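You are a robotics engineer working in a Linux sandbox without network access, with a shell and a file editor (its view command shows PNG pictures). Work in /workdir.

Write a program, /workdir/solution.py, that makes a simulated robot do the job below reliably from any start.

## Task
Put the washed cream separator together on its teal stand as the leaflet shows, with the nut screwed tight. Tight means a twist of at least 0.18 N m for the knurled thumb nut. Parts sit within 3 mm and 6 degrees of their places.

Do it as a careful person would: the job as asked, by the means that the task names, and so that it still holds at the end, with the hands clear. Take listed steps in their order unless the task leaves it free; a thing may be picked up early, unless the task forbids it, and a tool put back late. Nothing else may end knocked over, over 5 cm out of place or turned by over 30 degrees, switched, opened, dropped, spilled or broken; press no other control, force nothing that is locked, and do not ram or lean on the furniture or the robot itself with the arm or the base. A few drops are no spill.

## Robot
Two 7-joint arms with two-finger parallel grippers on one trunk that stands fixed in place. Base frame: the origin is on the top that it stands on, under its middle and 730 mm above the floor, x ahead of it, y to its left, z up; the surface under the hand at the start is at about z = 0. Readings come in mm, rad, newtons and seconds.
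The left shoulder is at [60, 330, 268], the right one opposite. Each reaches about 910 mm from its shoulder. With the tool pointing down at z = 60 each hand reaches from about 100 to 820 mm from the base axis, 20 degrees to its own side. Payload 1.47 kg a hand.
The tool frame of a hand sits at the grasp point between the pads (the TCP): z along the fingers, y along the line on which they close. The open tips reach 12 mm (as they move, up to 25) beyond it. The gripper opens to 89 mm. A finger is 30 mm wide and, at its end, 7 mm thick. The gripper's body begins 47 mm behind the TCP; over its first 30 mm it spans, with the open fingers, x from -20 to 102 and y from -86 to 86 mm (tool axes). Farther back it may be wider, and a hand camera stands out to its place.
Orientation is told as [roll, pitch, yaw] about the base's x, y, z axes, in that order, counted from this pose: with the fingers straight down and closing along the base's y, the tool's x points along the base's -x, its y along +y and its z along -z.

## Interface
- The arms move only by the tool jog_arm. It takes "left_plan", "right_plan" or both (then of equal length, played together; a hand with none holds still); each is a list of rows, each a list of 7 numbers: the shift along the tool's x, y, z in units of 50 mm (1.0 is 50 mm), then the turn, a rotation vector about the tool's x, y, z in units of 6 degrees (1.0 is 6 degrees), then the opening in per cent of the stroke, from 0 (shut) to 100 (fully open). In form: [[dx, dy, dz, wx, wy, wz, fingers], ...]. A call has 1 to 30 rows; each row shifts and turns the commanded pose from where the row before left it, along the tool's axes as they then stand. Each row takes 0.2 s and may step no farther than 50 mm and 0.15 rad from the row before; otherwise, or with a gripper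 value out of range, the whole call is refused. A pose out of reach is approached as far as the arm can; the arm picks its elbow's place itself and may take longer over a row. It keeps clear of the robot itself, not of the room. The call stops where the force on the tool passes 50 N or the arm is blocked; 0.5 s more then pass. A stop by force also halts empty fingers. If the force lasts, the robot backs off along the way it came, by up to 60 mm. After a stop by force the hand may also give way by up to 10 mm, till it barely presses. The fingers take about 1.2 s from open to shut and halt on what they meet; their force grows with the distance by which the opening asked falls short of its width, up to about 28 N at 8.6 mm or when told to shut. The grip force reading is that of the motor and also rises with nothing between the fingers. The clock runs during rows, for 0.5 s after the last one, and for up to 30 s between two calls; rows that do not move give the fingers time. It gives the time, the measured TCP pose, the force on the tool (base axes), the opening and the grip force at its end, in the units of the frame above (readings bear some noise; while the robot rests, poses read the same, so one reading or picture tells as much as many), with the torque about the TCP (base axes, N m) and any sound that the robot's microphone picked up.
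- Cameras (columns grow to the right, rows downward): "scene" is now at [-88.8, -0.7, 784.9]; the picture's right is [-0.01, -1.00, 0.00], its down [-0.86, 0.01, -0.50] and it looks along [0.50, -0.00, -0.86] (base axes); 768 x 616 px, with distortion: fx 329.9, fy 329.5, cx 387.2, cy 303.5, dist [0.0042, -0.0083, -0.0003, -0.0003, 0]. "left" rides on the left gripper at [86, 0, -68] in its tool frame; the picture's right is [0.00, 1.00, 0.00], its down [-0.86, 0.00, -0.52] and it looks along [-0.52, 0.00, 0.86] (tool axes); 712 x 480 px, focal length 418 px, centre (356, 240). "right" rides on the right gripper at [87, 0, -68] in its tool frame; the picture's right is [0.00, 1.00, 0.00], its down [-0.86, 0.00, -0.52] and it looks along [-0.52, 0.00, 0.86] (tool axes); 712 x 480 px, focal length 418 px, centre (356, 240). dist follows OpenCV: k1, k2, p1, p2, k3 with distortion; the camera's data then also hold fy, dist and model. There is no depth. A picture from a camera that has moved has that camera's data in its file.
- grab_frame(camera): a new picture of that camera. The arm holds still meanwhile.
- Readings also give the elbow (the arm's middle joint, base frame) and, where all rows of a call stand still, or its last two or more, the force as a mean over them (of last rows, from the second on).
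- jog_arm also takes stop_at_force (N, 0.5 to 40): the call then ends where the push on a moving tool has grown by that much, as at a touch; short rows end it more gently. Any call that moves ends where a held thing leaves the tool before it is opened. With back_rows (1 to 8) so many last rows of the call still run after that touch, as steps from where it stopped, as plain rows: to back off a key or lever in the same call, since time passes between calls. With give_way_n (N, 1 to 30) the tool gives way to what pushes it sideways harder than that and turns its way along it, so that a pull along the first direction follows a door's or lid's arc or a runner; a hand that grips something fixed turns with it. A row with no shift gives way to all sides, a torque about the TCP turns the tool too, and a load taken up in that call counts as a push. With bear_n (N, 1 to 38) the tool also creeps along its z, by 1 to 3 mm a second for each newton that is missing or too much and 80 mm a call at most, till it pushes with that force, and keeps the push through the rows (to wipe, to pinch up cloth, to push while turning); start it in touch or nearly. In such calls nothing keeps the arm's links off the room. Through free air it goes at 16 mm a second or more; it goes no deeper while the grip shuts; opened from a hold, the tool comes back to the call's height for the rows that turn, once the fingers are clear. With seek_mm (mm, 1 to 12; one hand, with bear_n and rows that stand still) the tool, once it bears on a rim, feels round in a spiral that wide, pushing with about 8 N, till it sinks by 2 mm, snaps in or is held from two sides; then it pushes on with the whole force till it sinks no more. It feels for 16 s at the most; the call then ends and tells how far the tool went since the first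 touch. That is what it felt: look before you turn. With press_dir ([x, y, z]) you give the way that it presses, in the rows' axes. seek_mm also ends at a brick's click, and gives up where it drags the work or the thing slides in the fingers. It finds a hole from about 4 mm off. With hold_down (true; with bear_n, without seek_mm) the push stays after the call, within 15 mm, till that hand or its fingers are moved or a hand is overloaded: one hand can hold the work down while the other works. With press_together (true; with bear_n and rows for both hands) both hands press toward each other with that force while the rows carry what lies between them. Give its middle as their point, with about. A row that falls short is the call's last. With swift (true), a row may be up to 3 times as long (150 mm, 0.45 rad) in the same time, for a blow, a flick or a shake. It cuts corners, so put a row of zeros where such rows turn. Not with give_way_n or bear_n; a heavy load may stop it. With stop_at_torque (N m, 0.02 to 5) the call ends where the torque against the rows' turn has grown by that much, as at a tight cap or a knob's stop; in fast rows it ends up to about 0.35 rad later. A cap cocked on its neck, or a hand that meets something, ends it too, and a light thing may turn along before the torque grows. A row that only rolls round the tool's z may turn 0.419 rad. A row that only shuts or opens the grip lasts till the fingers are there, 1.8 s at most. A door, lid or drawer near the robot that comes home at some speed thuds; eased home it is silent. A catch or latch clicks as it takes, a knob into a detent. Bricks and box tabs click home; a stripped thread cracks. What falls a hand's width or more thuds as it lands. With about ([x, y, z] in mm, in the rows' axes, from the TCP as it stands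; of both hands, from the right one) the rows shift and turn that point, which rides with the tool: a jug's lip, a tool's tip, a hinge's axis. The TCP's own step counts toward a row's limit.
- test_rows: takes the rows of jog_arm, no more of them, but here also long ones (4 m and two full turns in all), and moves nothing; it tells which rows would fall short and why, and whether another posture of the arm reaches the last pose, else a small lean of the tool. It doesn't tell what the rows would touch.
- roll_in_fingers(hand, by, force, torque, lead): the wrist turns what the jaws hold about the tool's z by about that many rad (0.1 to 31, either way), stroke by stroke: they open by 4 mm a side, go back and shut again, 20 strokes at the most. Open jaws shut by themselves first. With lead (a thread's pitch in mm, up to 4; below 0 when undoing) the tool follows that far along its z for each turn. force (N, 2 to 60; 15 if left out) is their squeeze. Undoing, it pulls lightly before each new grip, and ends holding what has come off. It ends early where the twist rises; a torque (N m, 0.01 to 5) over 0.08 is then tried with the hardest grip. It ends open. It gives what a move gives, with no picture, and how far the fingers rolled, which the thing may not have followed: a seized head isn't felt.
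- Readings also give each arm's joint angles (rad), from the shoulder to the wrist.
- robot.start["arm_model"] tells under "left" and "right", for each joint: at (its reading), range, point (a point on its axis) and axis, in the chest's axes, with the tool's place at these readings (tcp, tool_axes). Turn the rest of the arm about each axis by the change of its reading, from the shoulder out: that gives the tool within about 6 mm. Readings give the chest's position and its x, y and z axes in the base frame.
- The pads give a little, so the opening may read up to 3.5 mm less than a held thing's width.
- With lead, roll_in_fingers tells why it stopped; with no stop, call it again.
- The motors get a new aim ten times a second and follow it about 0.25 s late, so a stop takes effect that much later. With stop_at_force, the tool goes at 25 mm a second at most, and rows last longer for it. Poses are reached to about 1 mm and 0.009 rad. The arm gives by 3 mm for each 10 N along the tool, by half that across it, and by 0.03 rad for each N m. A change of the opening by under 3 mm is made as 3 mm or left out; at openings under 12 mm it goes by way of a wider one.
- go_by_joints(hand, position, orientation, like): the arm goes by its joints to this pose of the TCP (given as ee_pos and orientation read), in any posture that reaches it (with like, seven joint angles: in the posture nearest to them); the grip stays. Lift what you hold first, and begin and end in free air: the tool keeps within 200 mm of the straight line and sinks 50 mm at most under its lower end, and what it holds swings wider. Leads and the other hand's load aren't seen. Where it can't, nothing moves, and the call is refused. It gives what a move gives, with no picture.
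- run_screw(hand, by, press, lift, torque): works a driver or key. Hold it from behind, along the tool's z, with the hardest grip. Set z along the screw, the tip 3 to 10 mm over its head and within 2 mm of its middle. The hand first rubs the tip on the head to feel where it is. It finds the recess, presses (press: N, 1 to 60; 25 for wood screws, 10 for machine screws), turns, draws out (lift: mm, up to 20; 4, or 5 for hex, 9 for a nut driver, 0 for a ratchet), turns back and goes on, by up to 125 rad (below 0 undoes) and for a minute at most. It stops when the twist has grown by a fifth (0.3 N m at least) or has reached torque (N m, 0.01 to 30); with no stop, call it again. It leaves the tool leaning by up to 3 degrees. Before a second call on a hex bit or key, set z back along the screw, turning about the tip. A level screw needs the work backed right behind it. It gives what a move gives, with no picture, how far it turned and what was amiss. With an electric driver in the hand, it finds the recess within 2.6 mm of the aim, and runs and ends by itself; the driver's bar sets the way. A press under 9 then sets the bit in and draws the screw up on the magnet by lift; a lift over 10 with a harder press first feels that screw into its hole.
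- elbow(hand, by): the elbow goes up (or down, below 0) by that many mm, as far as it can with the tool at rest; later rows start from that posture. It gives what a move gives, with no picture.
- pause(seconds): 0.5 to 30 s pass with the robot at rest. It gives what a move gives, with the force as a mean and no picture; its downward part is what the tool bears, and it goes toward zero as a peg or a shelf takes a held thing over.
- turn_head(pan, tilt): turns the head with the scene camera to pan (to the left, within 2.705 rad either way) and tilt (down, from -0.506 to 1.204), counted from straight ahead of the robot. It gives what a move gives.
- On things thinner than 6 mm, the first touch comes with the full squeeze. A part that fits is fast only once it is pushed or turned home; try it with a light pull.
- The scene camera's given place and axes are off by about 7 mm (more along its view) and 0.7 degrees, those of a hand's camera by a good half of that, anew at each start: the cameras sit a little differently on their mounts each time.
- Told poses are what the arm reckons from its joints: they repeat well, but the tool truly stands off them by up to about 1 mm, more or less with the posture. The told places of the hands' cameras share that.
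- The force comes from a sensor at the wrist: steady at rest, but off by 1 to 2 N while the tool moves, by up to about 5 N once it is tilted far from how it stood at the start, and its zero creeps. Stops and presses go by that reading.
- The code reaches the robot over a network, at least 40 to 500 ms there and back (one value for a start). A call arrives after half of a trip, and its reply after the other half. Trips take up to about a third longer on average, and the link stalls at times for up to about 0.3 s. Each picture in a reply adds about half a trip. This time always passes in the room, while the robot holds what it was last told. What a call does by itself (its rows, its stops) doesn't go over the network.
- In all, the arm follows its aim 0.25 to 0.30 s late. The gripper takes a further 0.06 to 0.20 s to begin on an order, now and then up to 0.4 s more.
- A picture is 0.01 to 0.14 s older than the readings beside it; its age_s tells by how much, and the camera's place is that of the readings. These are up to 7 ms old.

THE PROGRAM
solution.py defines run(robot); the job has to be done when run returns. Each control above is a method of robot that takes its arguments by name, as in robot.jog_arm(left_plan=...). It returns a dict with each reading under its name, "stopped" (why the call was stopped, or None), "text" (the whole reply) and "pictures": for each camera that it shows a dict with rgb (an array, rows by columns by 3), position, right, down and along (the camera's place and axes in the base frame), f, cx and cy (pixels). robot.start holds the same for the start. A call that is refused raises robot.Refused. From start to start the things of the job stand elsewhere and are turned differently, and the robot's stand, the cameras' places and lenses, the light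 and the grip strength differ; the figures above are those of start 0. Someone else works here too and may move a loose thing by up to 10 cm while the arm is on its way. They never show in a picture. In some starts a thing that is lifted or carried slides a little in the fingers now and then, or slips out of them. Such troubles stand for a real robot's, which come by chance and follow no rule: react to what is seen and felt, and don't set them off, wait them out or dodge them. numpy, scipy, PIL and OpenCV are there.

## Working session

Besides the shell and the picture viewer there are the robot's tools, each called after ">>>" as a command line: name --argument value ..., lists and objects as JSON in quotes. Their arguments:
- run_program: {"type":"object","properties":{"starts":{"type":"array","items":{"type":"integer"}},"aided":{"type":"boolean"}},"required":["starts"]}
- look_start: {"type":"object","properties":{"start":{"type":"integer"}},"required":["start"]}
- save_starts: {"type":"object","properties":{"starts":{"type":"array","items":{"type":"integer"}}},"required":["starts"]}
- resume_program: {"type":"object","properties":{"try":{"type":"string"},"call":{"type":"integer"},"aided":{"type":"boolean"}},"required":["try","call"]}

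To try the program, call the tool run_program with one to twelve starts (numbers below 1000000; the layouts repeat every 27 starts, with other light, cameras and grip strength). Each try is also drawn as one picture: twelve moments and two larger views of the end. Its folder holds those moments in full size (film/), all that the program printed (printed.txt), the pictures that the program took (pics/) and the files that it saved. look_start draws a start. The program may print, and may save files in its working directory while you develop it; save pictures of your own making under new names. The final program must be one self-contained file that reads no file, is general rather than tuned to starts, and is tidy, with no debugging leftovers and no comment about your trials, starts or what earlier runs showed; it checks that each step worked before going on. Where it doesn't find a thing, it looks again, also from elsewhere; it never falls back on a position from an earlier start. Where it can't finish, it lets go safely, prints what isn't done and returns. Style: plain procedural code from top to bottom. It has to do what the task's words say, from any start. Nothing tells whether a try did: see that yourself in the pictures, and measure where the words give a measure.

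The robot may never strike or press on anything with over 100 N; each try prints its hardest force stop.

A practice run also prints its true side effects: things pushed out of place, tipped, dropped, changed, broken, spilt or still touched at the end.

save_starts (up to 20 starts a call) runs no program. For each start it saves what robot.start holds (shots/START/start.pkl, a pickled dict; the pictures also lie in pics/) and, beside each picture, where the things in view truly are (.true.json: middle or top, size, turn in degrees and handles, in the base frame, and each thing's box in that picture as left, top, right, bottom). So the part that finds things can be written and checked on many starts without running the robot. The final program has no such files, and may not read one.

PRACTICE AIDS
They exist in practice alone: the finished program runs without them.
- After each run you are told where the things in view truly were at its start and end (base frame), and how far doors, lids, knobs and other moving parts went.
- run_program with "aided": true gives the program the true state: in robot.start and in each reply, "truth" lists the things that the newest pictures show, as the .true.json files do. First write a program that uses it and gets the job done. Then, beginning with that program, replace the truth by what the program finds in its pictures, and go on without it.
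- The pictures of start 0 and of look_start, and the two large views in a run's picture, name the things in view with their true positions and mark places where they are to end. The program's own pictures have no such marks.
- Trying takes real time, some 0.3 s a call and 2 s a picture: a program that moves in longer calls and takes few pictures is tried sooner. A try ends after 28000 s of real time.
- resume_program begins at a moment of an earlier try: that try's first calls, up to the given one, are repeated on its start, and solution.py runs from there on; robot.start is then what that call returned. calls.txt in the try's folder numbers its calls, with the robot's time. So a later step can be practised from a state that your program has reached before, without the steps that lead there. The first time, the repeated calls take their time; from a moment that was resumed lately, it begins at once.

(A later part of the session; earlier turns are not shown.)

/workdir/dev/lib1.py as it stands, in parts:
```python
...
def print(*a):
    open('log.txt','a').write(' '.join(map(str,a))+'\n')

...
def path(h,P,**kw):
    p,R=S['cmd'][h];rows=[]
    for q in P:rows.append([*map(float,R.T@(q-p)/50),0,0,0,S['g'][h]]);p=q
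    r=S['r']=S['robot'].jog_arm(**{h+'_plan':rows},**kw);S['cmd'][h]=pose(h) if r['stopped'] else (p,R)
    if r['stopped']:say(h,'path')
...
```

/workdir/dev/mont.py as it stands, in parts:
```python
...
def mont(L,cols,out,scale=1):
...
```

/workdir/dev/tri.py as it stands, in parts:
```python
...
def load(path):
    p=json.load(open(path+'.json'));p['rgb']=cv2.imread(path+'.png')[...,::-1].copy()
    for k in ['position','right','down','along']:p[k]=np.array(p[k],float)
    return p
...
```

>>> run_program --starts '[5002,5003,5004,5005,5006,5007,5008,5009,5010,5011,5012,5013]'

```text
start 5002: the program ran to its end; ended at 1078 s after 487 calls; force stops 0; side effects: none; picture: runs/063_start5002/film.png
truly, at the start (base frame, mm): separator stand middle [424.0, -72.0, 96.0], turned 133.0 degrees; rubber bowl seal middle [636.0, -79.0, 28.0], turned 133.0 degrees; milk distributor middle [696.0, -143.0, 35.0], turned 133.0 degrees; cone disc middle [757.0, -207.0, 36.0], turned 133.0 degrees; cone disc middle [817.0, -272.0, 36.0], turned 133.0 degrees; cone disc middle [560.0, -150.0, 36.0], turned 133.0 degrees; cone disc middle [620.0, -215.0, 36.0], turned 133.0 degrees; cone disc middle [680.0, -279.0, 36.0], turned 133.0 degrees; cone disc middle [483.0, -222.0, 36.0], turned 133.0 degrees; cone disc middle [543.0, -286.0, 36.0], turned 133.0 degrees; cone disc middle [603.0, -351.0, 36.0], turned 133.0 degrees; brass parting disc middle [663.0, -415.0, 44.0], turned 133.0 degrees; bowl hood middle [740.0, -343.0, 45.0], turned 133.0 degrees; skim milk pan middle [258.0, 26.0, 41.0], turned -47.0 degrees; cream pan middle [377.0, 119.0, 30.0], turned -27.0 degrees; float chamber middle [268.0, 316.0, 32.0], turned 133.0 degrees
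truly, at the end (base frame, mm): separator stand middle [424.0, -71.0, 96.0], turned 133.0 degrees; skim milk pan middle [454.0, -79.0, 125.0], turned -13.0 degrees; cream pan middle [413.0, -44.0, 166.0], turned 112.0 degrees; float chamber middle [425.0, -71.0, 198.0], turned 133.0 degrees; milk tank middle [423.0, -71.0, 253.0], turned 133.0 degrees; tank stopper middle [413.0, -61.0, 268.0], turned 136.0 degrees; separator leaflet middle [380.0, -484.0, 133.0], turned 154.0 degrees
The separator is together and the nut is tight.

start 5003: the program ran to its end; ended at 1008 s after 496 calls; force stops 0; side effects: none; picture: runs/063_start5003/film.png
truly, at the start (base frame, mm): separator stand middle [419.0, -61.0, 96.0], turned 134.0 degrees; rubber bowl seal middle [632.0, -67.0, 28.0], turned 134.0 degrees; milk distributor middle [692.0, -130.0, 35.0], turned 134.0 degrees; cone disc middle [753.0, -194.0, 36.0], turned 134.0 degrees; cone disc middle [813.0, -258.0, 36.0], turned 134.0 degrees; cone disc middle [555.0, -139.0, 36.0], turned 134.0 degrees; cone disc middle [616.0, -203.0, 36.0], turned 134.0 degrees; cone disc middle [677.0, -266.0, 36.0], turned 134.0 degrees; cone disc middle [479.0, -211.0, 36.0], turned 134.0 degrees; cone disc middle [540.0, -275.0, 36.0], turned 134.0 degrees; cone disc middle [600.0, -339.0, 36.0], turned 134.0 degrees; brass parting disc middle [661.0, -403.0, 44.0], turned 134.0 degrees; bowl hood middle [737.0, -330.0, 45.0], turned 134.0 degrees; skim milk pan middle [252.0, 35.0, 41.0], turned -46.0 degrees; cream pan middle [370.0, 129.0, 30.0], turned -26.0 degrees; float chamber middle [260.0, 325.0, 32.0], turned 134.0 degrees
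truly, at the end (base frame, mm): separator stand middle [420.0, -61.0, 96.0], turned 133.0 degrees; skim milk pan middle [450.0, -67.0, 125.0], turned -12.0 degrees; cream pan middle [408.0, -33.0, 166.0], turned 113.0 degrees; float chamber middle [420.0, -61.0, 198.0], turned 133.0 degrees; milk tank middle [421.0, -61.0, 253.0], turned 133.0 degrees; tank stopper middle [411.0, -51.0, 268.0], turned 132.0 degrees; separator leaflet middle [384.0, -494.0, 133.0], turned 124.0 degrees
The separator is together and the nut is tight.

start 5004: the program ran to its end; ended at 1135 s after 500 calls; force stops 0; side effects: none; picture: runs/063_start5004/film.png
truly, at the start (base frame, mm): separator stand middle [444.0, -75.0, 96.0], turned 136.0 degrees; rubber bowl seal middle [656.0, -72.0, 28.0], turned 136.0 degrees; milk distributor middle [719.0, -133.0, 35.0], turned 136.0 degrees; cone disc middle [782.0, -194.0, 36.0], turned 136.0 degrees; cone disc middle [846.0, -256.0, 36.0], turned 136.0 degrees; cone disc middle [583.0, -147.0, 36.0], turned 136.0 degrees; cone disc middle [646.0, -208.0, 36.0], turned 136.0 degrees; cone disc middle [709.0, -270.0, 36.0], turned 136.0 degrees; cone disc middle [510.0, -222.0, 36.0], turned 136.0 degrees; cone disc middle [573.0, -284.0, 36.0], turned 136.0 degrees; cone disc middle [636.0, -345.0, 36.0], turned 136.0 degrees; brass parting disc middle [699.0, -406.0, 44.0], turned 136.0 degrees; bowl hood middle [772.0, -331.0, 45.0], turned 136.0 degrees; skim milk pan middle [273.0, 14.0, 41.0], turned -44.0 degrees; cream pan middle [387.0, 113.0, 30.0], turned -24.0 degrees; float chamber middle [269.0, 304.0, 32.0], turned 136.0 degrees
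truly, at the end (base frame, mm): separator stand middle [444.0, -75.0, 96.0], turned 136.0 degrees; skim milk pan middle [474.0, -80.0, 125.0], turned -10.0 degrees; cream pan middle [431.0, -48.0, 166.0], turned 116.0 degrees; float chamber middle [444.0, -75.0, 198.0], turned 136.0 degrees; milk tank middle [444.0, -75.0, 253.0], turned 137.0 degrees; tank stopper middle [434.0, -65.0, 268.0], turned 135.0 degrees; separator leaflet middle [399.0, -520.0, 133.0], turned 126.0 degrees
Trying again: the float is not in the fingers.
The separator is together and the nut is tight.

start 5005: the program ran to its end; ended at 523 s after 191 calls; force stops 0; side effects: sp seal on the floor; picture: runs/063_start5005/film.png
truly, at the start (base frame, mm): separator stand middle [428.0, -51.0, 96.0], turned 135.0 degrees; rubber bowl seal middle [640.0, -50.0, 28.0], turned 135.0 degrees; milk distributor middle [702.0, -112.0, 35.0], turned 135.0 degrees; cone disc middle [765.0, -173.0, 36.0], turned 135.0 degrees; cone disc middle [828.0, -235.0, 36.0], turned 135.0 degrees; cone disc middle [566.0, -125.0, 36.0], turned 135.0 degrees; cone disc middle [629.0, -186.0, 36.0], turned 135.0 degrees; cone disc middle [691.0, -248.0, 36.0], turned 135.0 degrees; cone disc middle [492.0, -199.0, 36.0], turned 135.0 degrees; cone disc middle [555.0, -261.0, 36.0], turned 135.0 degrees; cone disc middle [618.0, -323.0, 36.0], turned 135.0 degrees; brass parting disc middle [680.0, -385.0, 44.0], turned 135.0 degrees; bowl hood middle [754.0, -310.0, 45.0], turned 135.0 degrees; skim milk pan middle [257.0, 39.0, 41.0], turned -45.0 degrees; cream pan middle [372.0, 137.0, 30.0], turned -25.0 degrees; float chamber middle [255.0, 329.0, 32.0], turned 135.0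 degrees
truly, at the end (base frame, mm): separator stand middle [428.0, -51.0, 96.0], turned 135.0 degrees; rubber bowl seal middle [825.0, 542.0, -700.0], turned 14.0 degrees; milk distributor middle [702.0, -112.0, 35.0], turned 135.0 degrees; cone disc middle [765.0, -173.0, 36.0], turned 135.0 degrees; cone disc middle [828.0, -235.0, 36.0], turned 135.0 degrees; cone disc middle [566.0, -125.0, 36.0], turned 135.0 degrees; cone disc middle [629.0, -186.0, 36.0], turned 135.0 degrees; cone disc middle [691.0, -248.0, 36.0], turned 135.0 degrees; cone disc middle [492.0, -199.0, 36.0], turned 135.0 degrees; cone disc middle [555.0, -261.0, 36.0], turned 135.0 degrees; cone disc middle [618.0, -323.0, 36.0], turned 135.0 degrees; brass parting disc middle [680.0, -385.0, 44.0], turned 135.0 degrees; bowl hood middle [754.0, -310.0, 45.0], turned 135.0 degrees; skim milk pan middle [257.0, 39.0, 41.0], turned -45.0 degrees; cream pan middle [372.0, 137.0, 30.0], turned -25.0 degrees; float chamber middle [255.0, 329.0, 32.0], turned 135.0 degrees
Trying again: the seal is not in the fingers.
Trying again: the seal is not in the fingers.
Trying again: the fingers met something on the way to the seal.
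Trying again: the fingers met something on the way to the seal.
Trying again: the fingers met something on the way to the seal.
Trying again: the fingers met something on the way to the seal.
Trying again: the seal did not land flat on the board.
Stopped: the seal could not be made to sit right. Not done: seal, distributor, disc, disc, disc, disc, disc, disc, disc, disc, parting disc, hood, nut, skim pan, cream pan, float chamber, float, tank, tap.

start 5006: the program ran to its end; ended at 1086 s after 489 calls; force stops 0; side effects: none; picture: runs/063_start5006/film.png
truly, at the start (base frame, mm): separator stand middle [456.0, -80.0, 96.0], turned 135.0 degrees; rubber bowl seal middle [669.0, -81.0, 28.0], turned 135.0 degrees; milk distributor middle [730.0, -144.0, 35.0], turned 135.0 degrees; cone disc middle [792.0, -206.0, 36.0], turned 135.0 degrees; cone disc middle [854.0, -269.0, 36.0], turned 135.0 degrees; cone disc middle [594.0, -155.0, 36.0], turned 135.0 degrees; cone disc middle [656.0, -217.0, 36.0], turned 135.0 degrees; cone disc middle [718.0, -280.0, 36.0], turned 135.0 degrees; cone disc middle [519.0, -229.0, 36.0], turned 135.0 degrees; cone disc middle [581.0, -291.0, 36.0], turned 135.0 degrees; cone disc middle [643.0, -354.0, 36.0], turned 135.0 degrees; brass parting disc middle [705.0, -416.0, 44.0], turned 135.0 degrees; bowl hood middle [780.0, -342.0, 45.0], turned 135.0 degrees; skim milk pan middle [287.0, 13.0, 41.0], turned -45.0 degrees; cream pan middle [403.0, 109.0, 30.0], turned -25.0 degrees; float chamber middle [289.0, 303.0, 32.0], turned 135.0 degrees
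truly, at the end (base frame, mm): separator stand middle [457.0, -80.0, 96.0], turned 135.0 degrees; skim milk pan middle [486.0, -86.0, 125.0], turned -11.0 degrees; cream pan middle [445.0, -52.0, 166.0], turned 114.0 degrees; float chamber middle [457.0, -81.0, 198.0], turned 135.0 degrees; milk tank middle [457.0, -80.0, 253.0], turned 135.0 degrees; tank stopper middle [447.0, -70.0, 268.0], turned 134.0 degrees; separator leaflet middle [385.0, -508.0, 133.0], turned 152.0 degrees
The separator is together and the nut is tight.

start 5007: the program ran to its end; ended at 979 s after 497 calls; force stops 0; side effects: none; picture: runs/063_start5007/film.png
truly, at the start (base frame, mm): separator stand middle [452.0, -91.0, 96.0], turned 135.0 degrees; rubber bowl seal middle [664.0, -93.0, 28.0], turned 135.0 degrees; milk distributor middle [726.0, -156.0, 35.0], turned 135.0 degrees; cone disc middle [787.0, -218.0, 36.0], turned 135.0 degrees; cone disc middle [849.0, -281.0, 36.0], turned 135.0 degrees; cone disc middle [589.0, -167.0, 36.0], turned 135.0 degrees; cone disc middle [651.0, -229.0, 36.0], turned 135.0 degrees; cone disc middle [713.0, -292.0, 36.0], turned 135.0 degrees; cone disc middle [514.0, -240.0, 36.0], turned 135.0 degrees; cone disc middle [576.0, -303.0, 36.0], turned 135.0 degrees; cone disc middle [638.0, -366.0, 36.0], turned 135.0 degrees; brass parting disc middle [699.0, -428.0, 44.0], turned 135.0 degrees; bowl hood middle [774.0, -355.0, 45.0], turned 135.0 degrees; skim milk pan middle [283.0, 2.0, 41.0], turned -45.0 degrees; cream pan middle [399.0, 98.0, 30.0], turned -25.0 degrees; float chamber middle [285.0, 292.0, 32.0], turned 135.0 degrees
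truly, at the end (base frame, mm): separator stand middle [452.0, -91.0, 96.0], turned 135.0 degrees; skim milk pan middle [482.0, -98.0, 125.0], turned -11.0 degrees; cream pan middle [440.0, -64.0, 166.0], turned 115.0 degrees; float chamber middle [453.0, -92.0, 198.0], turned 134.0 degrees; milk tank middle [453.0, -91.0, 253.0], turned 133.0 degrees; tank stopper middle [443.0, -81.0, 268.0], turned 135.0 degrees; separator leaflet middle [369.0, -503.0, 133.0], turned 145.0 degrees
The separator is together and the nut is tight.

start 5008: the program ran to its end; ended at 991 s after 481 calls; force stops 0; side effects: none; picture: runs/063_start5008/film.png
truly, at the start (base frame, mm): separator stand middle [425.0, -69.0, 96.0], turned 133.0 degrees; rubber bowl seal middle [637.0, -78.0, 28.0], turned 133.0 degrees; milk distributor middle [696.0, -142.0, 35.0], turned 133.0 degrees; cone disc middle [756.0, -207.0, 36.0], turned 133.0 degrees; cone disc middle [815.0, -272.0, 36.0], turned 133.0 degrees; cone disc middle [560.0, -149.0, 36.0], turned 133.0 degrees; cone disc middle [619.0, -213.0, 36.0], turned 133.0 degrees; cone disc middle [679.0, -278.0, 36.0], turned 133.0 degrees; cone disc middle [482.0, -220.0, 36.0], turned 133.0 degrees; cone disc middle [542.0, -285.0, 36.0], turned 133.0 degrees; cone disc middle [601.0, -349.0, 36.0], turned 133.0 degrees; brass parting disc middle [661.0, -414.0, 44.0], turned 133.0 degrees; bowl hood middle [738.0, -343.0, 45.0], turned 133.0 degrees; skim milk pan middle [259.0, 30.0, 41.0], turned -47.0 degrees; cream pan middle [379.0, 122.0, 30.0], turned -27.0 degrees; float chamber middle [272.0, 320.0, 32.0], turned 133.0 degrees
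truly, at the end (base frame, mm): separator stand middle [425.0, -69.0, 96.0], turned 133.0 degrees; skim milk pan middle [455.0, -76.0, 125.0], turned -13.0 degrees; cream pan middle [414.0, -41.0, 166.0], turned 112.0 degrees; float chamber middle [425.0, -69.0, 198.0], turned 132.0 degrees; milk tank middle [426.0, -68.0, 253.0], turned 133.0 degrees; tank stopper middle [416.0, -58.0, 268.0], turned 131.0 degrees; separator leaflet middle [418.0, -514.0, 133.0], turned 125.0 degrees
The separator is together and the nut is tight.

start 5009: the program ran to its end; ended at 937 s after 482 calls; force stops 0; side effects: none; picture: runs/063_start5009/film.png
truly, at the start (base frame, mm): separator stand middle [459.0, -94.0, 96.0], turned 136.0 degrees; rubber bowl seal middle [671.0, -92.0, 28.0], turned 136.0 degrees; milk distributor middle [734.0, -153.0, 35.0], turned 136.0 degrees; cone disc middle [797.0, -214.0, 36.0], turned 136.0 degrees; cone disc middle [860.0, -276.0, 36.0], turned 136.0 degrees; cone disc middle [598.0, -167.0, 36.0], turned 136.0 degrees; cone disc middle [661.0, -228.0, 36.0], turned 136.0 degrees; cone disc middle [724.0, -290.0, 36.0], turned 136.0 degrees; cone disc middle [524.0, -242.0, 36.0], turned 136.0 degrees; cone disc middle [588.0, -303.0, 36.0], turned 136.0 degrees; cone disc middle [651.0, -365.0, 36.0], turned 136.0 degrees; brass parting disc middle [714.0, -426.0, 44.0], turned 136.0 degrees; bowl hood middle [787.0, -351.0, 45.0], turned 136.0 degrees; skim milk pan middle [288.0, -5.0, 41.0], turned -44.0 degrees; cream pan middle [402.0, 94.0, 30.0], turned -24.0 degrees; float chamber middle [284.0, 285.0, 32.0], turned 136.0 degrees
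truly, at the end (base frame, mm): separator stand middle [459.0, -94.0, 96.0], turned 136.0 degrees; skim milk pan middle [489.0, -99.0, 125.0], turned -10.0 degrees; cream pan middle [447.0, -66.0, 166.0], turned 115.0 degrees; float chamber middle [459.0, -94.0, 198.0], turned 136.0 degrees; milk tank middle [460.0, -94.0, 253.0], turned 136.0 degrees; tank stopper middle [450.0, -84.0, 268.0], turned 135.0 degrees; separator leaflet middle [454.0, -489.0, 133.0], turned 141.0 degrees
The separator is together and the nut is tight.

start 5010: the program ran to its end; ended at 960 s after 481 calls; force stops 0; side effects: none; picture: runs/063_start5010/film.png
truly, at the start (base frame, mm): separator stand middle [466.0, -107.0, 96.0], turned 136.0 degrees; rubber bowl seal middle [678.0, -102.0, 28.0], turned 136.0 degrees; milk distributor middle [742.0, -163.0, 35.0], turned 136.0 degrees; cone disc middle [805.0, -224.0, 36.0], turned 136.0 degrees; cone disc middle [869.0, -285.0, 36.0], turned 136.0 degrees; cone disc middle [605.0, -178.0, 36.0], turned 136.0 degrees; cone disc middle [669.0, -239.0, 36.0], turned 136.0 degrees; cone disc middle [733.0, -300.0, 36.0], turned 136.0 degrees; cone disc middle [533.0, -254.0, 36.0], turned 136.0 degrees; cone disc middle [596.0, -315.0, 36.0], turned 136.0 degrees; cone disc middle [660.0, -376.0, 36.0], turned 136.0 degrees; brass parting disc middle [724.0, -436.0, 44.0], turned 136.0 degrees; bowl hood middle [796.0, -361.0, 45.0], turned 136.0 degrees; skim milk pan middle [294.0, -19.0, 41.0], turned -44.0 degrees; cream pan middle [408.0, 81.0, 30.0], turned -24.0 degrees; float chamber middle [288.0, 271.0, 32.0], turned 136.0 degrees
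truly, at the end (base frame, mm): separator stand middle [466.0, -107.0, 96.0], turned 136.0 degrees; skim milk pan middle [495.0, -112.0, 125.0], turned -10.0 degrees; cream pan middle [453.0, -79.0, 166.0], turned 115.0 degrees; float chamber middle [466.0, -107.0, 198.0], turned 136.0 degrees; milk tank middle [465.0, -107.0, 253.0], turned 135.0 degrees; tank stopper middle [455.0, -97.0, 268.0], turned 137.0 degrees; separator leaflet middle [476.0, -508.0, 133.0], turned 144.0 degrees
The separator is together and the nut is tight.

start 5011: the program ran to its end; ended at 950 s after 481 calls; force stops 0; side effects: none; picture: runs/063_start5011/film.png
truly, at the start (base frame, mm): separator stand middle [457.0, -101.0, 96.0], turned 134.0 degrees; rubber bowl seal middle [669.0, -106.0, 28.0], turned 134.0 degrees; milk distributor middle [730.0, -170.0, 35.0], turned 134.0 degrees; cone disc middle [791.0, -233.0, 36.0], turned 134.0 degrees; cone disc middle [851.0, -297.0, 36.0], turned 134.0 degrees; cone disc middle [593.0, -179.0, 36.0], turned 134.0 degrees; cone disc middle [654.0, -242.0, 36.0], turned 134.0 degrees; cone disc middle [715.0, -306.0, 36.0], turned 134.0 degrees; cone disc middle [517.0, -251.0, 36.0], turned 134.0 degrees; cone disc middle [578.0, -315.0, 36.0], turned 134.0 degrees; cone disc middle [639.0, -378.0, 36.0], turned 134.0 degrees; brass parting disc middle [699.0, -442.0, 44.0], turned 134.0 degrees; bowl hood middle [775.0, -370.0, 45.0], turned 134.0 degrees; skim milk pan middle [290.0, -5.0, 41.0], turned -46.0 degrees; cream pan middle [408.0, 89.0, 30.0], turned -26.0 degrees; float chamber middle [297.0, 285.0, 32.0], turned 134.0 degrees
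truly, at the end (base frame, mm): separator stand middle [457.0, -101.0, 96.0], turned 134.0 degrees; skim milk pan middle [486.0, -108.0, 125.0], turned -12.0 degrees; cream pan middle [446.0, -73.0, 166.0], turned 113.0 degrees; float chamber middle [457.0, -102.0, 198.0], turned 134.0 degrees; milk tank middle [458.0, -102.0, 253.0], turned 133.0 degrees; tank stopper middle [448.0, -92.0, 268.0], turned 134.0 degrees; separator leaflet middle [400.0, -519.0, 133.0], turned 146.0 degrees
The separator is together and the nut is tight.

start 5012: the program ran to its end; ended at 1180 s after 551 calls; force stops 0; side effects: none; picture: runs/063_start5012/film.png
truly, at the start (base frame, mm): separator stand middle [464.0, -94.0, 96.0], turned 136.0 degrees; rubber bowl seal middle [676.0, -90.0, 28.0], turned 136.0 degrees; milk distributor middle [740.0, -150.0, 35.0], turned 136.0 degrees; cone disc middle [803.0, -211.0, 36.0], turned 136.0 degrees; cone disc middle [867.0, -272.0, 36.0], turned 136.0 degrees; cone disc middle [604.0, -165.0, 36.0], turned 136.0 degrees; cone disc middle [667.0, -226.0, 36.0], turned 136.0 degrees; cone disc middle [731.0, -287.0, 36.0], turned 136.0 degrees; cone disc middle [531.0, -241.0, 36.0], turned 136.0 degrees; cone disc middle [595.0, -302.0, 36.0], turned 136.0 degrees; cone disc middle [658.0, -363.0, 36.0], turned 136.0 degrees; brass parting disc middle [722.0, -424.0, 44.0], turned 136.0 degrees; bowl hood middle [794.0, -348.0, 45.0], turned 136.0 degrees; skim milk pan middle [292.0, -6.0, 41.0], turned -44.0 degrees; cream pan middle [406.0, 93.0, 30.0], turned -24.0 degrees; float chamber middle [286.0, 284.0, 32.0], turned 136.0 degrees
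truly, at the end (base frame, mm): separator stand middle [464.0, -94.0, 96.0], turned 136.0 degrees; skim milk pan middle [493.0, -99.0, 125.0], turned -9.0 degrees; cream pan middle [448.0, -67.0, 166.0], turned 118.0 degrees; float chamber middle [462.0, -94.0, 198.0], turned 137.0 degrees; milk tank middle [463.0, -94.0, 253.0], turned 138.0 degrees; tank stopper middle [453.0, -84.0, 268.0], turned 136.0 degrees; separator leaflet middle [359.0, -496.0, 133.0], turned 122.0 degrees
Trying again: the seal is not in the fingers.
Trying again: the fingers met something on the way to the disc.
Trying again: the fingers met something on the way to the disc.
The separator is together and the nut is tight.

start 5013: the program ran to its end; ended at 1060 s after 484 calls; force stops 0; side effects: none; picture: runs/063_start5013/film.png
truly, at the start (base frame, mm): separator stand middle [460.0, -99.0, 96.0], turned 136.0 degrees; rubber bowl seal middle [672.0, -95.0, 28.0], turned 136.0 degrees; milk distributor middle [735.0, -156.0, 35.0], turned 136.0 degrees; cone disc middle [799.0, -217.0, 36.0], turned 136.0 degrees; cone disc middle [863.0, -277.0, 36.0], turned 136.0 degrees; cone disc middle [599.0, -171.0, 36.0], turned 136.0 degrees; cone disc middle [663.0, -232.0, 36.0], turned 136.0 degrees; cone disc middle [726.0, -292.0, 36.0], turned 136.0 degrees; cone disc middle [527.0, -247.0, 36.0], turned 136.0 degrees; cone disc middle [590.0, -307.0, 36.0], turned 136.0 degrees; cone disc middle [654.0, -368.0, 36.0], turned 136.0 degrees; brass parting disc middle [717.0, -429.0, 44.0], turned 136.0 degrees; bowl hood middle [790.0, -353.0, 45.0], turned 136.0 degrees; skim milk pan middle [288.0, -11.0, 41.0], turned -44.0 degrees; cream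 pan middle [402.0, 88.0, 30.0], turned -24.0 degrees; float chamber middle [282.0, 279.0, 32.0], turned 136.0 degrees
truly, at the end (base frame, mm): separator stand middle [460.0, -99.0, 96.0], turned 136.0 degrees; skim milk pan middle [490.0, -105.0, 125.0], turned -10.0 degrees; cream pan middle [448.0, -73.0, 166.0], turned 116.0 degrees; float chamber middle [460.0, -100.0, 198.0], turned 136.0 degrees; milk tank middle [460.0, -99.0, 253.0], turned 136.0 degrees; tank stopper middle [450.0, -89.0, 268.0], turned 136.0 degrees; separator leaflet middle [393.0, -497.0, 133.0], turned 129.0 degrees
The separator is together and the nut is tight.
```

```bash
cd /workdir; ls runs/063_start5005/pics | grep png | tr '\n' ' '; cat dev/mont.py; awk '{printf "%s:%s:%s ", $1,$2,substr($4,1,4)}' runs/063_start5005/calls.txt
```

```text
000_left.png 000_right.png 000_scene.png 008_scene.png 010_right.png 013_right.png 015_right.png 018_right.png 020_right.png 023_right.png 026_right.png 028_right.png 031_right.png 033_right.png 037_right.png 038_right.png 052_right.png 075_right.png 077_right.png 079_right.png 083_right.png 098_right.png 100_right.png 102_right.png 106_right.png 107_right.png 119_right.png 121_right.png 124_right.png 128_right.png 129_right.png 141_right.png 143_right.png 145_right.png 149_right.png 150_right.png 162_right.png 164_right.png 166_right.png 170_right.png 171_right.png 183_right.png 185_right.png 187_right.png 191_right.png 192_right.png 214_right.png import cv2,numpy as np,sys,glob
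def mont(L,cols,out,scale=1):
    L=list(L)
    h=max(x.shape[0] for x in L);w=max(x.shape[1] for x in L)
    L=[cv2.copyMakeBorder(x,0,h-x.shape[0],0,w-x.shape[1],cv2.BORDER_CONSTANT) for x in L]
    while len(L)%cols:L.append(L[0]*0)
    m=np.vstack([np.hstack(L[i:i+cols]) for i in range(0,len(L),cols)])
    if scale!=1:m=cv2.resize(m,None,fx=scale,fy=scale,interpolation=cv2.INTER_CUBIC if scale>1 else cv2.INTER_AREA)
    cv2.imwrite(out,m)
1:1.1:jog_ 2:4.8:go_b 3:6.0:jog_ 4:9.9:go_b 5:11.2:turn 6:11.4:grab 7:15.4:go_b 8:15.7:grab 9:20.4:go_b 10:20.8:grab 11:23.7:go_b 12:24.0:grab 13:27.1:go_b 14:27.4:grab 15:30.4:go_b 16:30.7:grab 17:32.9:go_b 18:33.2:grab 19:38.0:go_b 20:38.2:grab 21:41.5:go_b 22:41.7:grab 23:44.5:go_b 24:44.7:grab 25:46.3:go_b 26:46.6:grab 27:79.0:go_b 28:80.7:jog_ 29:81.0:grab 30:81.7:grab 31:83.3:jog_ 32:84.5:jog_ 33:87.4:go_b 34:89.4:jog_ 35:94.2:jog_ 36:95.5:jog_ 37:96.7:jog_ 38:98.3:jog_ 39:99.8:jog_ 40:101.1:jog_ 41:101.4:grab 42:103.4:jog_ 43:105.0:jog_ 44:107.4:go_b 45:109.9:jog_ 46:111.7:jog_ 47:115.3:jog_ 48:117.1:jog_ 49:118.1:jog_ 50:119.7:jog_ 51:121.7:jog_ 52:123.4:jog_ 53:125.5:go_b 54:126.7:jog_ 55:128.1:jog_ 56:129.7:jog_ 57:132.5:go_b 58:135.3:jog_ 59:135.6:grab 60:137.5:go_b 61:137.9:grab 62:140.1:go_b 63:140.4:grab 64:172.0:go_b 65:173.6:jog_ 66:173.9:grab 67:177.1:jog_ 68:178.3:jog_ 69:181.9:jog_ 70:183.9:jog_ 71:184.9:jog_ 72:186.6:jog_ 73:188.6:jog_ 74:189.8:jog_ 75:191.4:jog_ 76:193.1:jog_ 77:196.1:go_b 78:198.9:jog_ 79:199.2:grab 80:200.9:go_b 81:201.2:grab 82:202.9:go_b 83:203.2:grab 84:234.8:go_b 85:236.7:jog_ 86:236.9:grab 87:237.6:grab 88:239.3:jog_ 89:240.2:jog_ 90:243.8:go_b 91:245.8:jog_ 92:249.4:jog_ 93:251.6:jog_ 94:253.2:jog_ 95:254.8:jog_ 96:258.4:go_b 97:259.6:jog_ 98:259.9:grab 99:262.5:go_b 100:262.7:grab 101:264.2:go_b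 102:264.4:grab 103:297.7:go_b 104:299.3:jog_ 105:299.6:grab 106:300.2:grab 107:301.9:jog_ 108:302.9:jog_ 109:305.4:go_b 110:307.4:jog_ 111:311.0:jog_ 112:313.2:jog_ 113:314.8:jog_ 114:317.2:jog_ 115:319.3:go_b 116:321.6:jog_ 117:321.9:grab 118:324.5:go_b 119:324.8:grab 120:326.4:go_b 121:326.7:grab 122:358.4:go_b 123:360.8:jog_ 124:361.2:grab 125:361.9:grab 126:363.5:jog_ 127:364.5:jog_ 128:365.8:go_b 129:367.3:jog_ 130:370.9:jog_ 131:372.3:jog_ 132:373.9:jog_ 133:375.8:jog_ 134:378.2:go_b 135:379.6:jog_ 136:379.9:grab 137:381.6:go_b 138:381.9:grab 139:383.4:go_b 140:383.7:grab 141:415.4:go_b 142:417.1:jog_ 143:417.4:grab 144:418.1:grab 145:419.8:jog_ 146:420.8:jog_ 147:422.3:go_b 148:424.3:jog_ 149:427.9:jog_ 150:429.9:jog_ 151:431.5:jog_ 152:433.3:jog_ 153:436.3:go_b 154:438.6:jog_ 155:438.9:grab 156:440.6:go_b 157:440.9:grab 158:443.2:go_b 159:443.5:grab 160:475.9:go_b 161:477.7:jog_ 162:477.9:grab 163:478.8:grab 164:480.7:jog_ 165:481.7:jog_ 166:483.2:go_b 167:485.2:jog_ 168:490.0:jog_ 169:491.5:jog_ 170:492.7:jog_ 171:493.9:jog_ 172:495.1:jog_ 173:496.3:jog_ 174:497.5:jog_ 175:498.9:jog_ 176:500.2:jog_ 177:501.8:jog_ 178:503.0:jog_ 179:504.2:jog_ 180:505.7:jog_ 181:507.4:jog_ 182:508.6:jog_ 183:510.7:jog_ 184:511.0:grab 185:513.3:jog_ 186:515.0:jog_ 187:516.6:jog_ 188:517.6:jog_ 189:518.7:go_b 190:519.6:jog_ 191:522.5:go_b 
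```

View /workdir/runs/063_start5005/film.png

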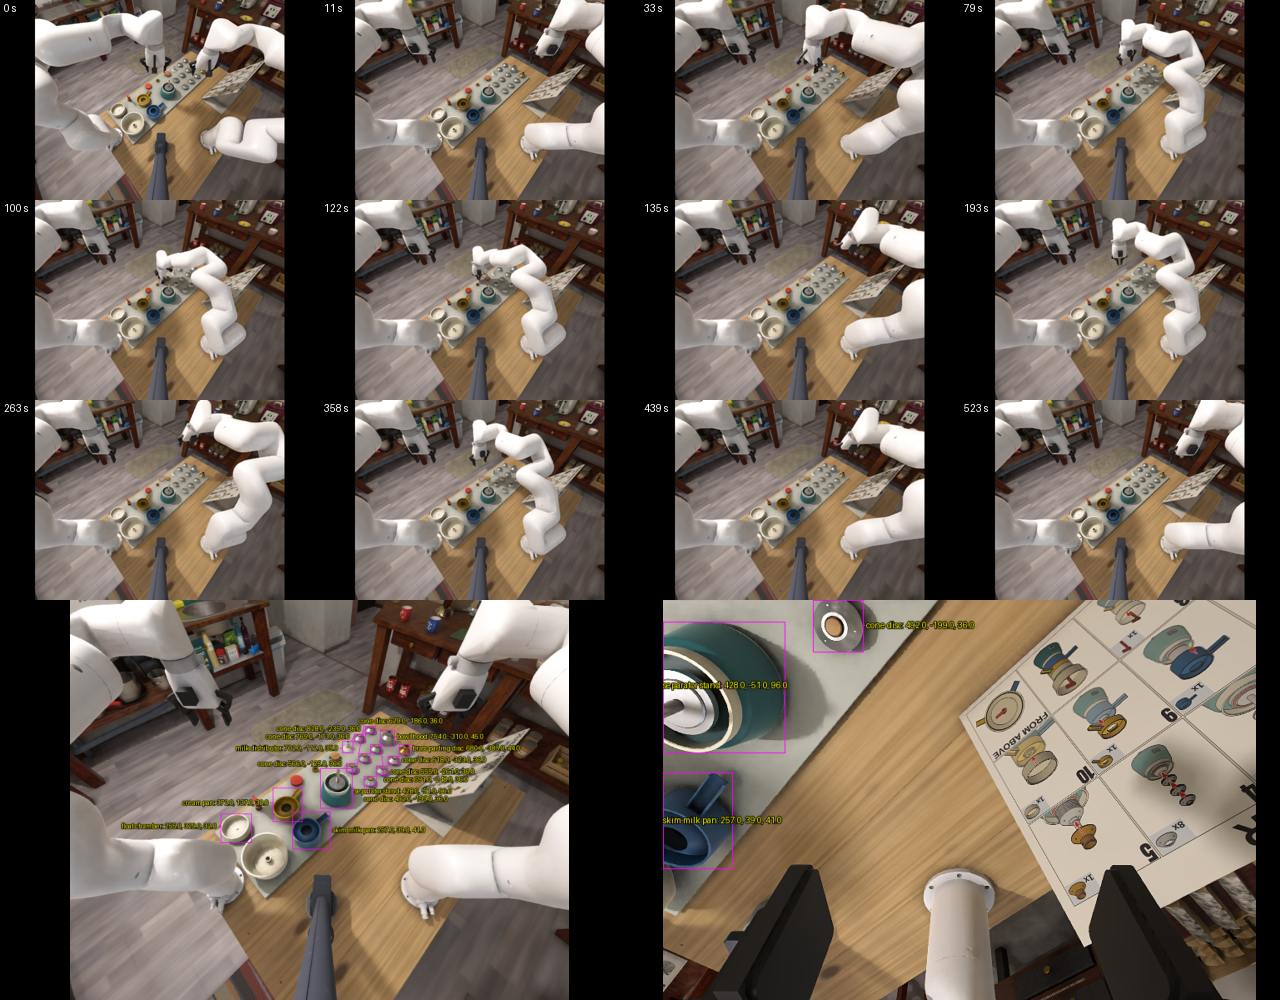

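```bash
cd /workdir && python -c "
import sys;sys.path.insert(0,'dev')
from mont import *
mont([cv2.imread(f'runs/063_start5005/pics/{n}_right.png') for n in ['038','052','079','083','106','191']],3,'dev/a.png',0.75)"; ls runs/063_start5012/pics | grep png | head -60| tr '\n' ' '
```

```text
000_left.png 000_right.png 000_scene.png 008_scene.png 010_right.png 013_right.png 015_right.png 018_right.png 020_right.png 023_right.png 025_right.png 028_right.png 030_right.png 032_right.png 036_right.png 037_right.png 051_right.png 071_right.png 074_right.png 076_right.png 080_right.png 093_right.png 103_right.png 107_right.png 117_right.png 127_right.png 131_right.png 141_right.png 150_right.png 153_right.png 163_right.png 175_right.png 186_right.png 199_right.png 202_right.png 212_right.png 220_right.png 223_right.png 233_right.png 242_right.png 245_right.png 255_right.png 263_right.png 266_right.png 276_right.png 285_right.png 288_right.png 297_right.png 306_right.png 309_right.png 319_right.png 327_right.png 330_right.png 340_right.png 349_right.png 352_right.png 362_right.png 371_right.png 374_right.png 384_right.png 
```

View /workdir/dev/a.png

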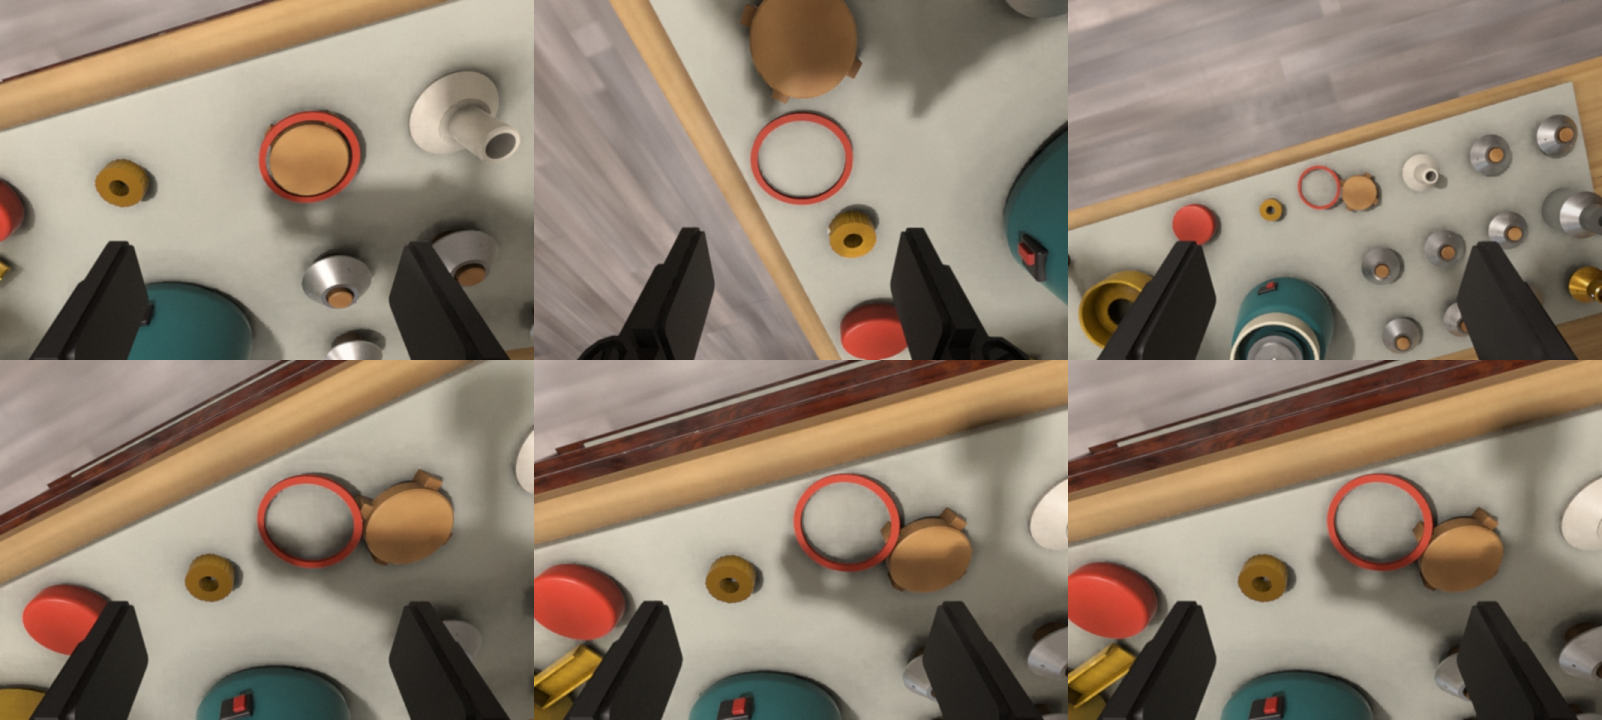

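```bash
cd /workdir && for s in 063_start5012 063_start5004 062_start5001; do echo $s; python - <<E
import glob,json,os
o=[]
for f in sorted(glob.glob('runs/$s/pics/*.json')):
    if 'true' in f or 'scene' in f: continue
    j=json.load(open(f));p=j['position']
    o.append(f"{os.path.basename(f)[:5]}({p[0]:.0f},{p[1]:.0f},{p[2]:.0f})")
print(' '.join(o[12:72] if '5012' in '$s' else o[-22:] if '5004' in '$s' else o[15:36]))
E
done
```

```text
063_start5012
036_r(736,-23,190) 037_r(737,-23,191) 051_r(685,-104,175) 071_r(681,-330,434) 074_r(760,-209,434) 076_r(706,-34,434) 080_r(722,43,179) 093_r(485,14,286) 103_r(571,-19,289) 107_r(796,-138,216) 117_r(530,-68,320) 127_r(586,-48,290) 131_r(683,-135,183) 141_r(543,-64,270) 150_r(586,-48,289) 153_r(825,-204,204) 163_r(513,-84,296) 175_r(592,-72,290) 186_r(575,-27,290) 199_r(420,29,290) 202_r(751,-210,184) 212_r(547,-78,270) 220_r(592,-70,290) 223_r(808,-285,188) 233_r(545,-92,275) 242_r(593,-92,290) 245_r(679,-286,184) 255_r(547,-78,271) 263_r(591,-70,289) 266_r(615,-254,184) 276_r(547,-107,271) 285_r(592,-115,290) 288_r(745,-362,185) 297_r(548,-92,271) 306_r(594,-92,289) 309_r(851,-272,204) 319_r(488,-88,303) 327_r(592,-70,289) 330_r(800,-435,214) 340_r(544,-106,301) 349_r(591,-115,290) 352_r(829,-345,247) 362_r(520,-91,353) 371_r(594,-93,290) 374_r(670,44,179) 384_r(380,-102,283) 401_r(573,-23,290) 406_l(525,-155,400) 408_l(380,-93,309) 410_l(459,-182,339) 412_l(552,-98,308) 414_l(468,-6,338) 416_l(525,-32,419) 418_l(402,-151,419) 420_l(592,28,308) 423_l(588,172,438) 425_l(385,144,438) 427_l(237,7,438) 430_l(304,-101,255) 439_l(501,-184,335)
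063_start5004
410_l(453,48,229) 420_l(474,19,308) 429_l(452,56,297) 432_l(290,425,230) 441_l(506,2,315) 451_l(546,-158,331) 453_l(453,56,331) 455_l(460,56,331) 458_l(615,38,206) 468_l(568,192,438) 470_l(366,163,438) 472_l(215,24,437) 476_l(563,57,205) 485_l(518,-118,323) 494_l(557,-142,332) 497_l(245,84,267) 507_l(461,-190,386) 516_l(554,-146,407) 519_l(449,328,294) 528_l(497,-128,432) 539_l(380,-191,415) 549_l(380,-191,415)
062_start5001
071_r(476,14,288) 082_r(564,-20,292) 086_r(794,-150,215) 098_r(674,-332,437) 100_r(760,-211,438) 102_r(707,-35,438) 106_r(676,-97,206) 116_r(456,-9,310) 126_r(456,36,292) 130_r(673,-143,187) 140_r(538,-65,273) 149_r(580,-50,293) 152_r(738,-221,188) 162_r(540,-80,273) 171_r(585,-72,293) 174_r(824,-220,207) 184_r(512,-84,296) 193_r(585,-71,293) 196_r(800,-299,187) 206_r(542,-94,273) 215_r(588,-94,292)
```

```bash
cd /workdir && python -c "
import sys;sys.path.insert(0,'dev')
from mont import *
mont([cv2.imread(f'runs/063_start5012/pics/{n}_right.png')[40:400,130:600] for n in ['051','080','150','153','163','175','186','199']],4,'dev/a.png',0.95)"
```

```text
(no output)
```

View /workdir/dev/a.png

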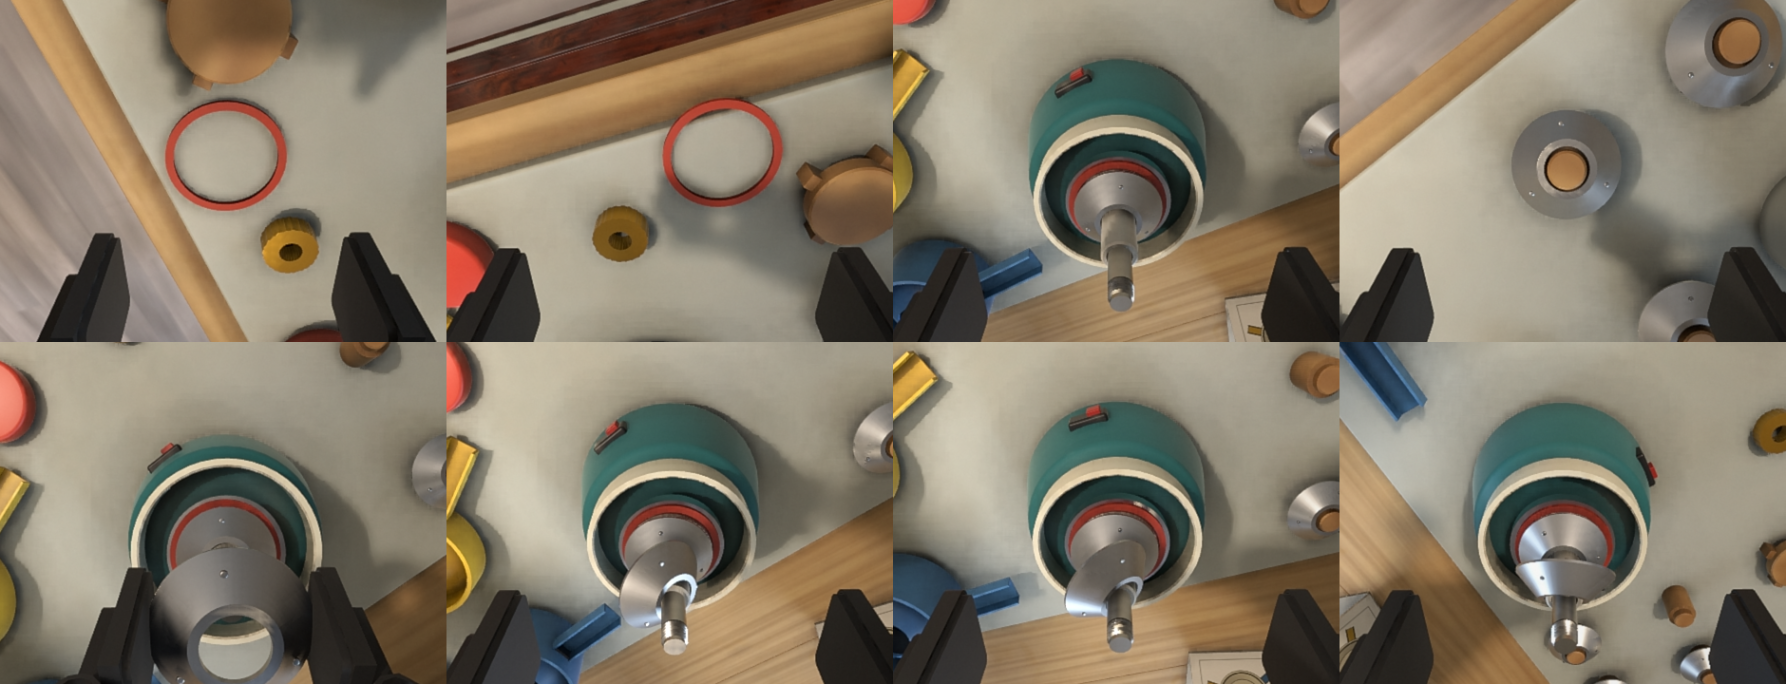

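```bash
cd /workdir && python -c "
import sys;sys.path.insert(0,'dev')
from mont import *
mont([cv2.imread(f'runs/063_start5012/pics/{n}_right.png')[120:480,180:550] for n in ['141','163','212','220','242','263','327','349','371','401']],5,'dev/a.png',0.95)"; awk '$1>=115 && $1<=185 {printf "%s:%s:%s ", $1,$2,substr($4,1,4)}' runs/063_start5012/calls.txt; cat dev/lg.sh
```

```text
115:251.3:go_b 116:253.2:jog_ 117:253.4:grab 118:254.6:jog_ 119:259.7:jog_ 120:261.0:jog_ 121:262.5:jog_ 122:263.7:jog_ 123:264.9:go_b 124:266.5:jog_ 125:266.6:grab 126:269.2:go_b 127:271.5:jog_ 128:271.7:grab 129:273.4:jog_ 130:274.4:jog_ 131:278.4:jog_ 132:280.4:jog_ 133:282.4:jog_ 134:284.0:jog_ 135:286.4:go_b 136:287.6:jog_ 137:287.7:grab 138:289.2:jog_ 139:294.2:jog_ 140:304.5:jog_ 141:305.6:jog_ 142:306.9:jog_ 143:308.6:jog_ 144:309.9:jog_ 145:311.2:go_b 146:312.6:jog_ 147:312.7:grab 148:314.2:jog_ 149:315.6:jog_ 150:319.4:jog_ 151:320.4:jog_ 152:321.5:jog_ 153:323.1:jog_ 154:324.3:jog_ 155:325.4:go_b 156:326.7:jog_ 157:326.9:grab 158:328.4:jog_ 159:330.9:go_b 160:332.0:jog_ 161:332.9:jog_ 162:336.6:jog_ 163:337.5:jog_ 164:338.9:jog_ 165:340.5:jog_ 166:341.7:jog_ 167:342.8:go_b 168:344.2:jog_ 169:344.3:grab 170:346.9:go_b 171:348.4:jog_ 172:348.6:grab 173:350.4:jog_ 174:351.5:jog_ 175:355.4:jog_ 176:357.5:jog_ 177:359.4:jog_ 178:361.0:jog_ 179:362.9:go_b 180:364.0:jog_ 181:364.1:grab 182:365.4:jog_ 183:370.6:jog_ 184:371.9:jog_ 185:373.4:jog_ #!/bin/bash
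# compact log of newest (or given) run: lg.sh [dir] [from] [n]
d=${1:-$(ls -td /workdir/runs/*|head -1)}; [ -d "$d" ] || d=/workdir/runs/$1
awk -v f=${2:-0} '$2>=f' $d/log.txt | grep -v '^[vs] ' | grep -v '^m.*w 88' | awk '{k=$0; sub(/^= [0-9]+/,"=",k); if(k!=p)print; p=k}' | sed 's/ stand \[.*//; s/ F \[[^]]*\]//' | cut -c1-140 | head -${3:-70}
```

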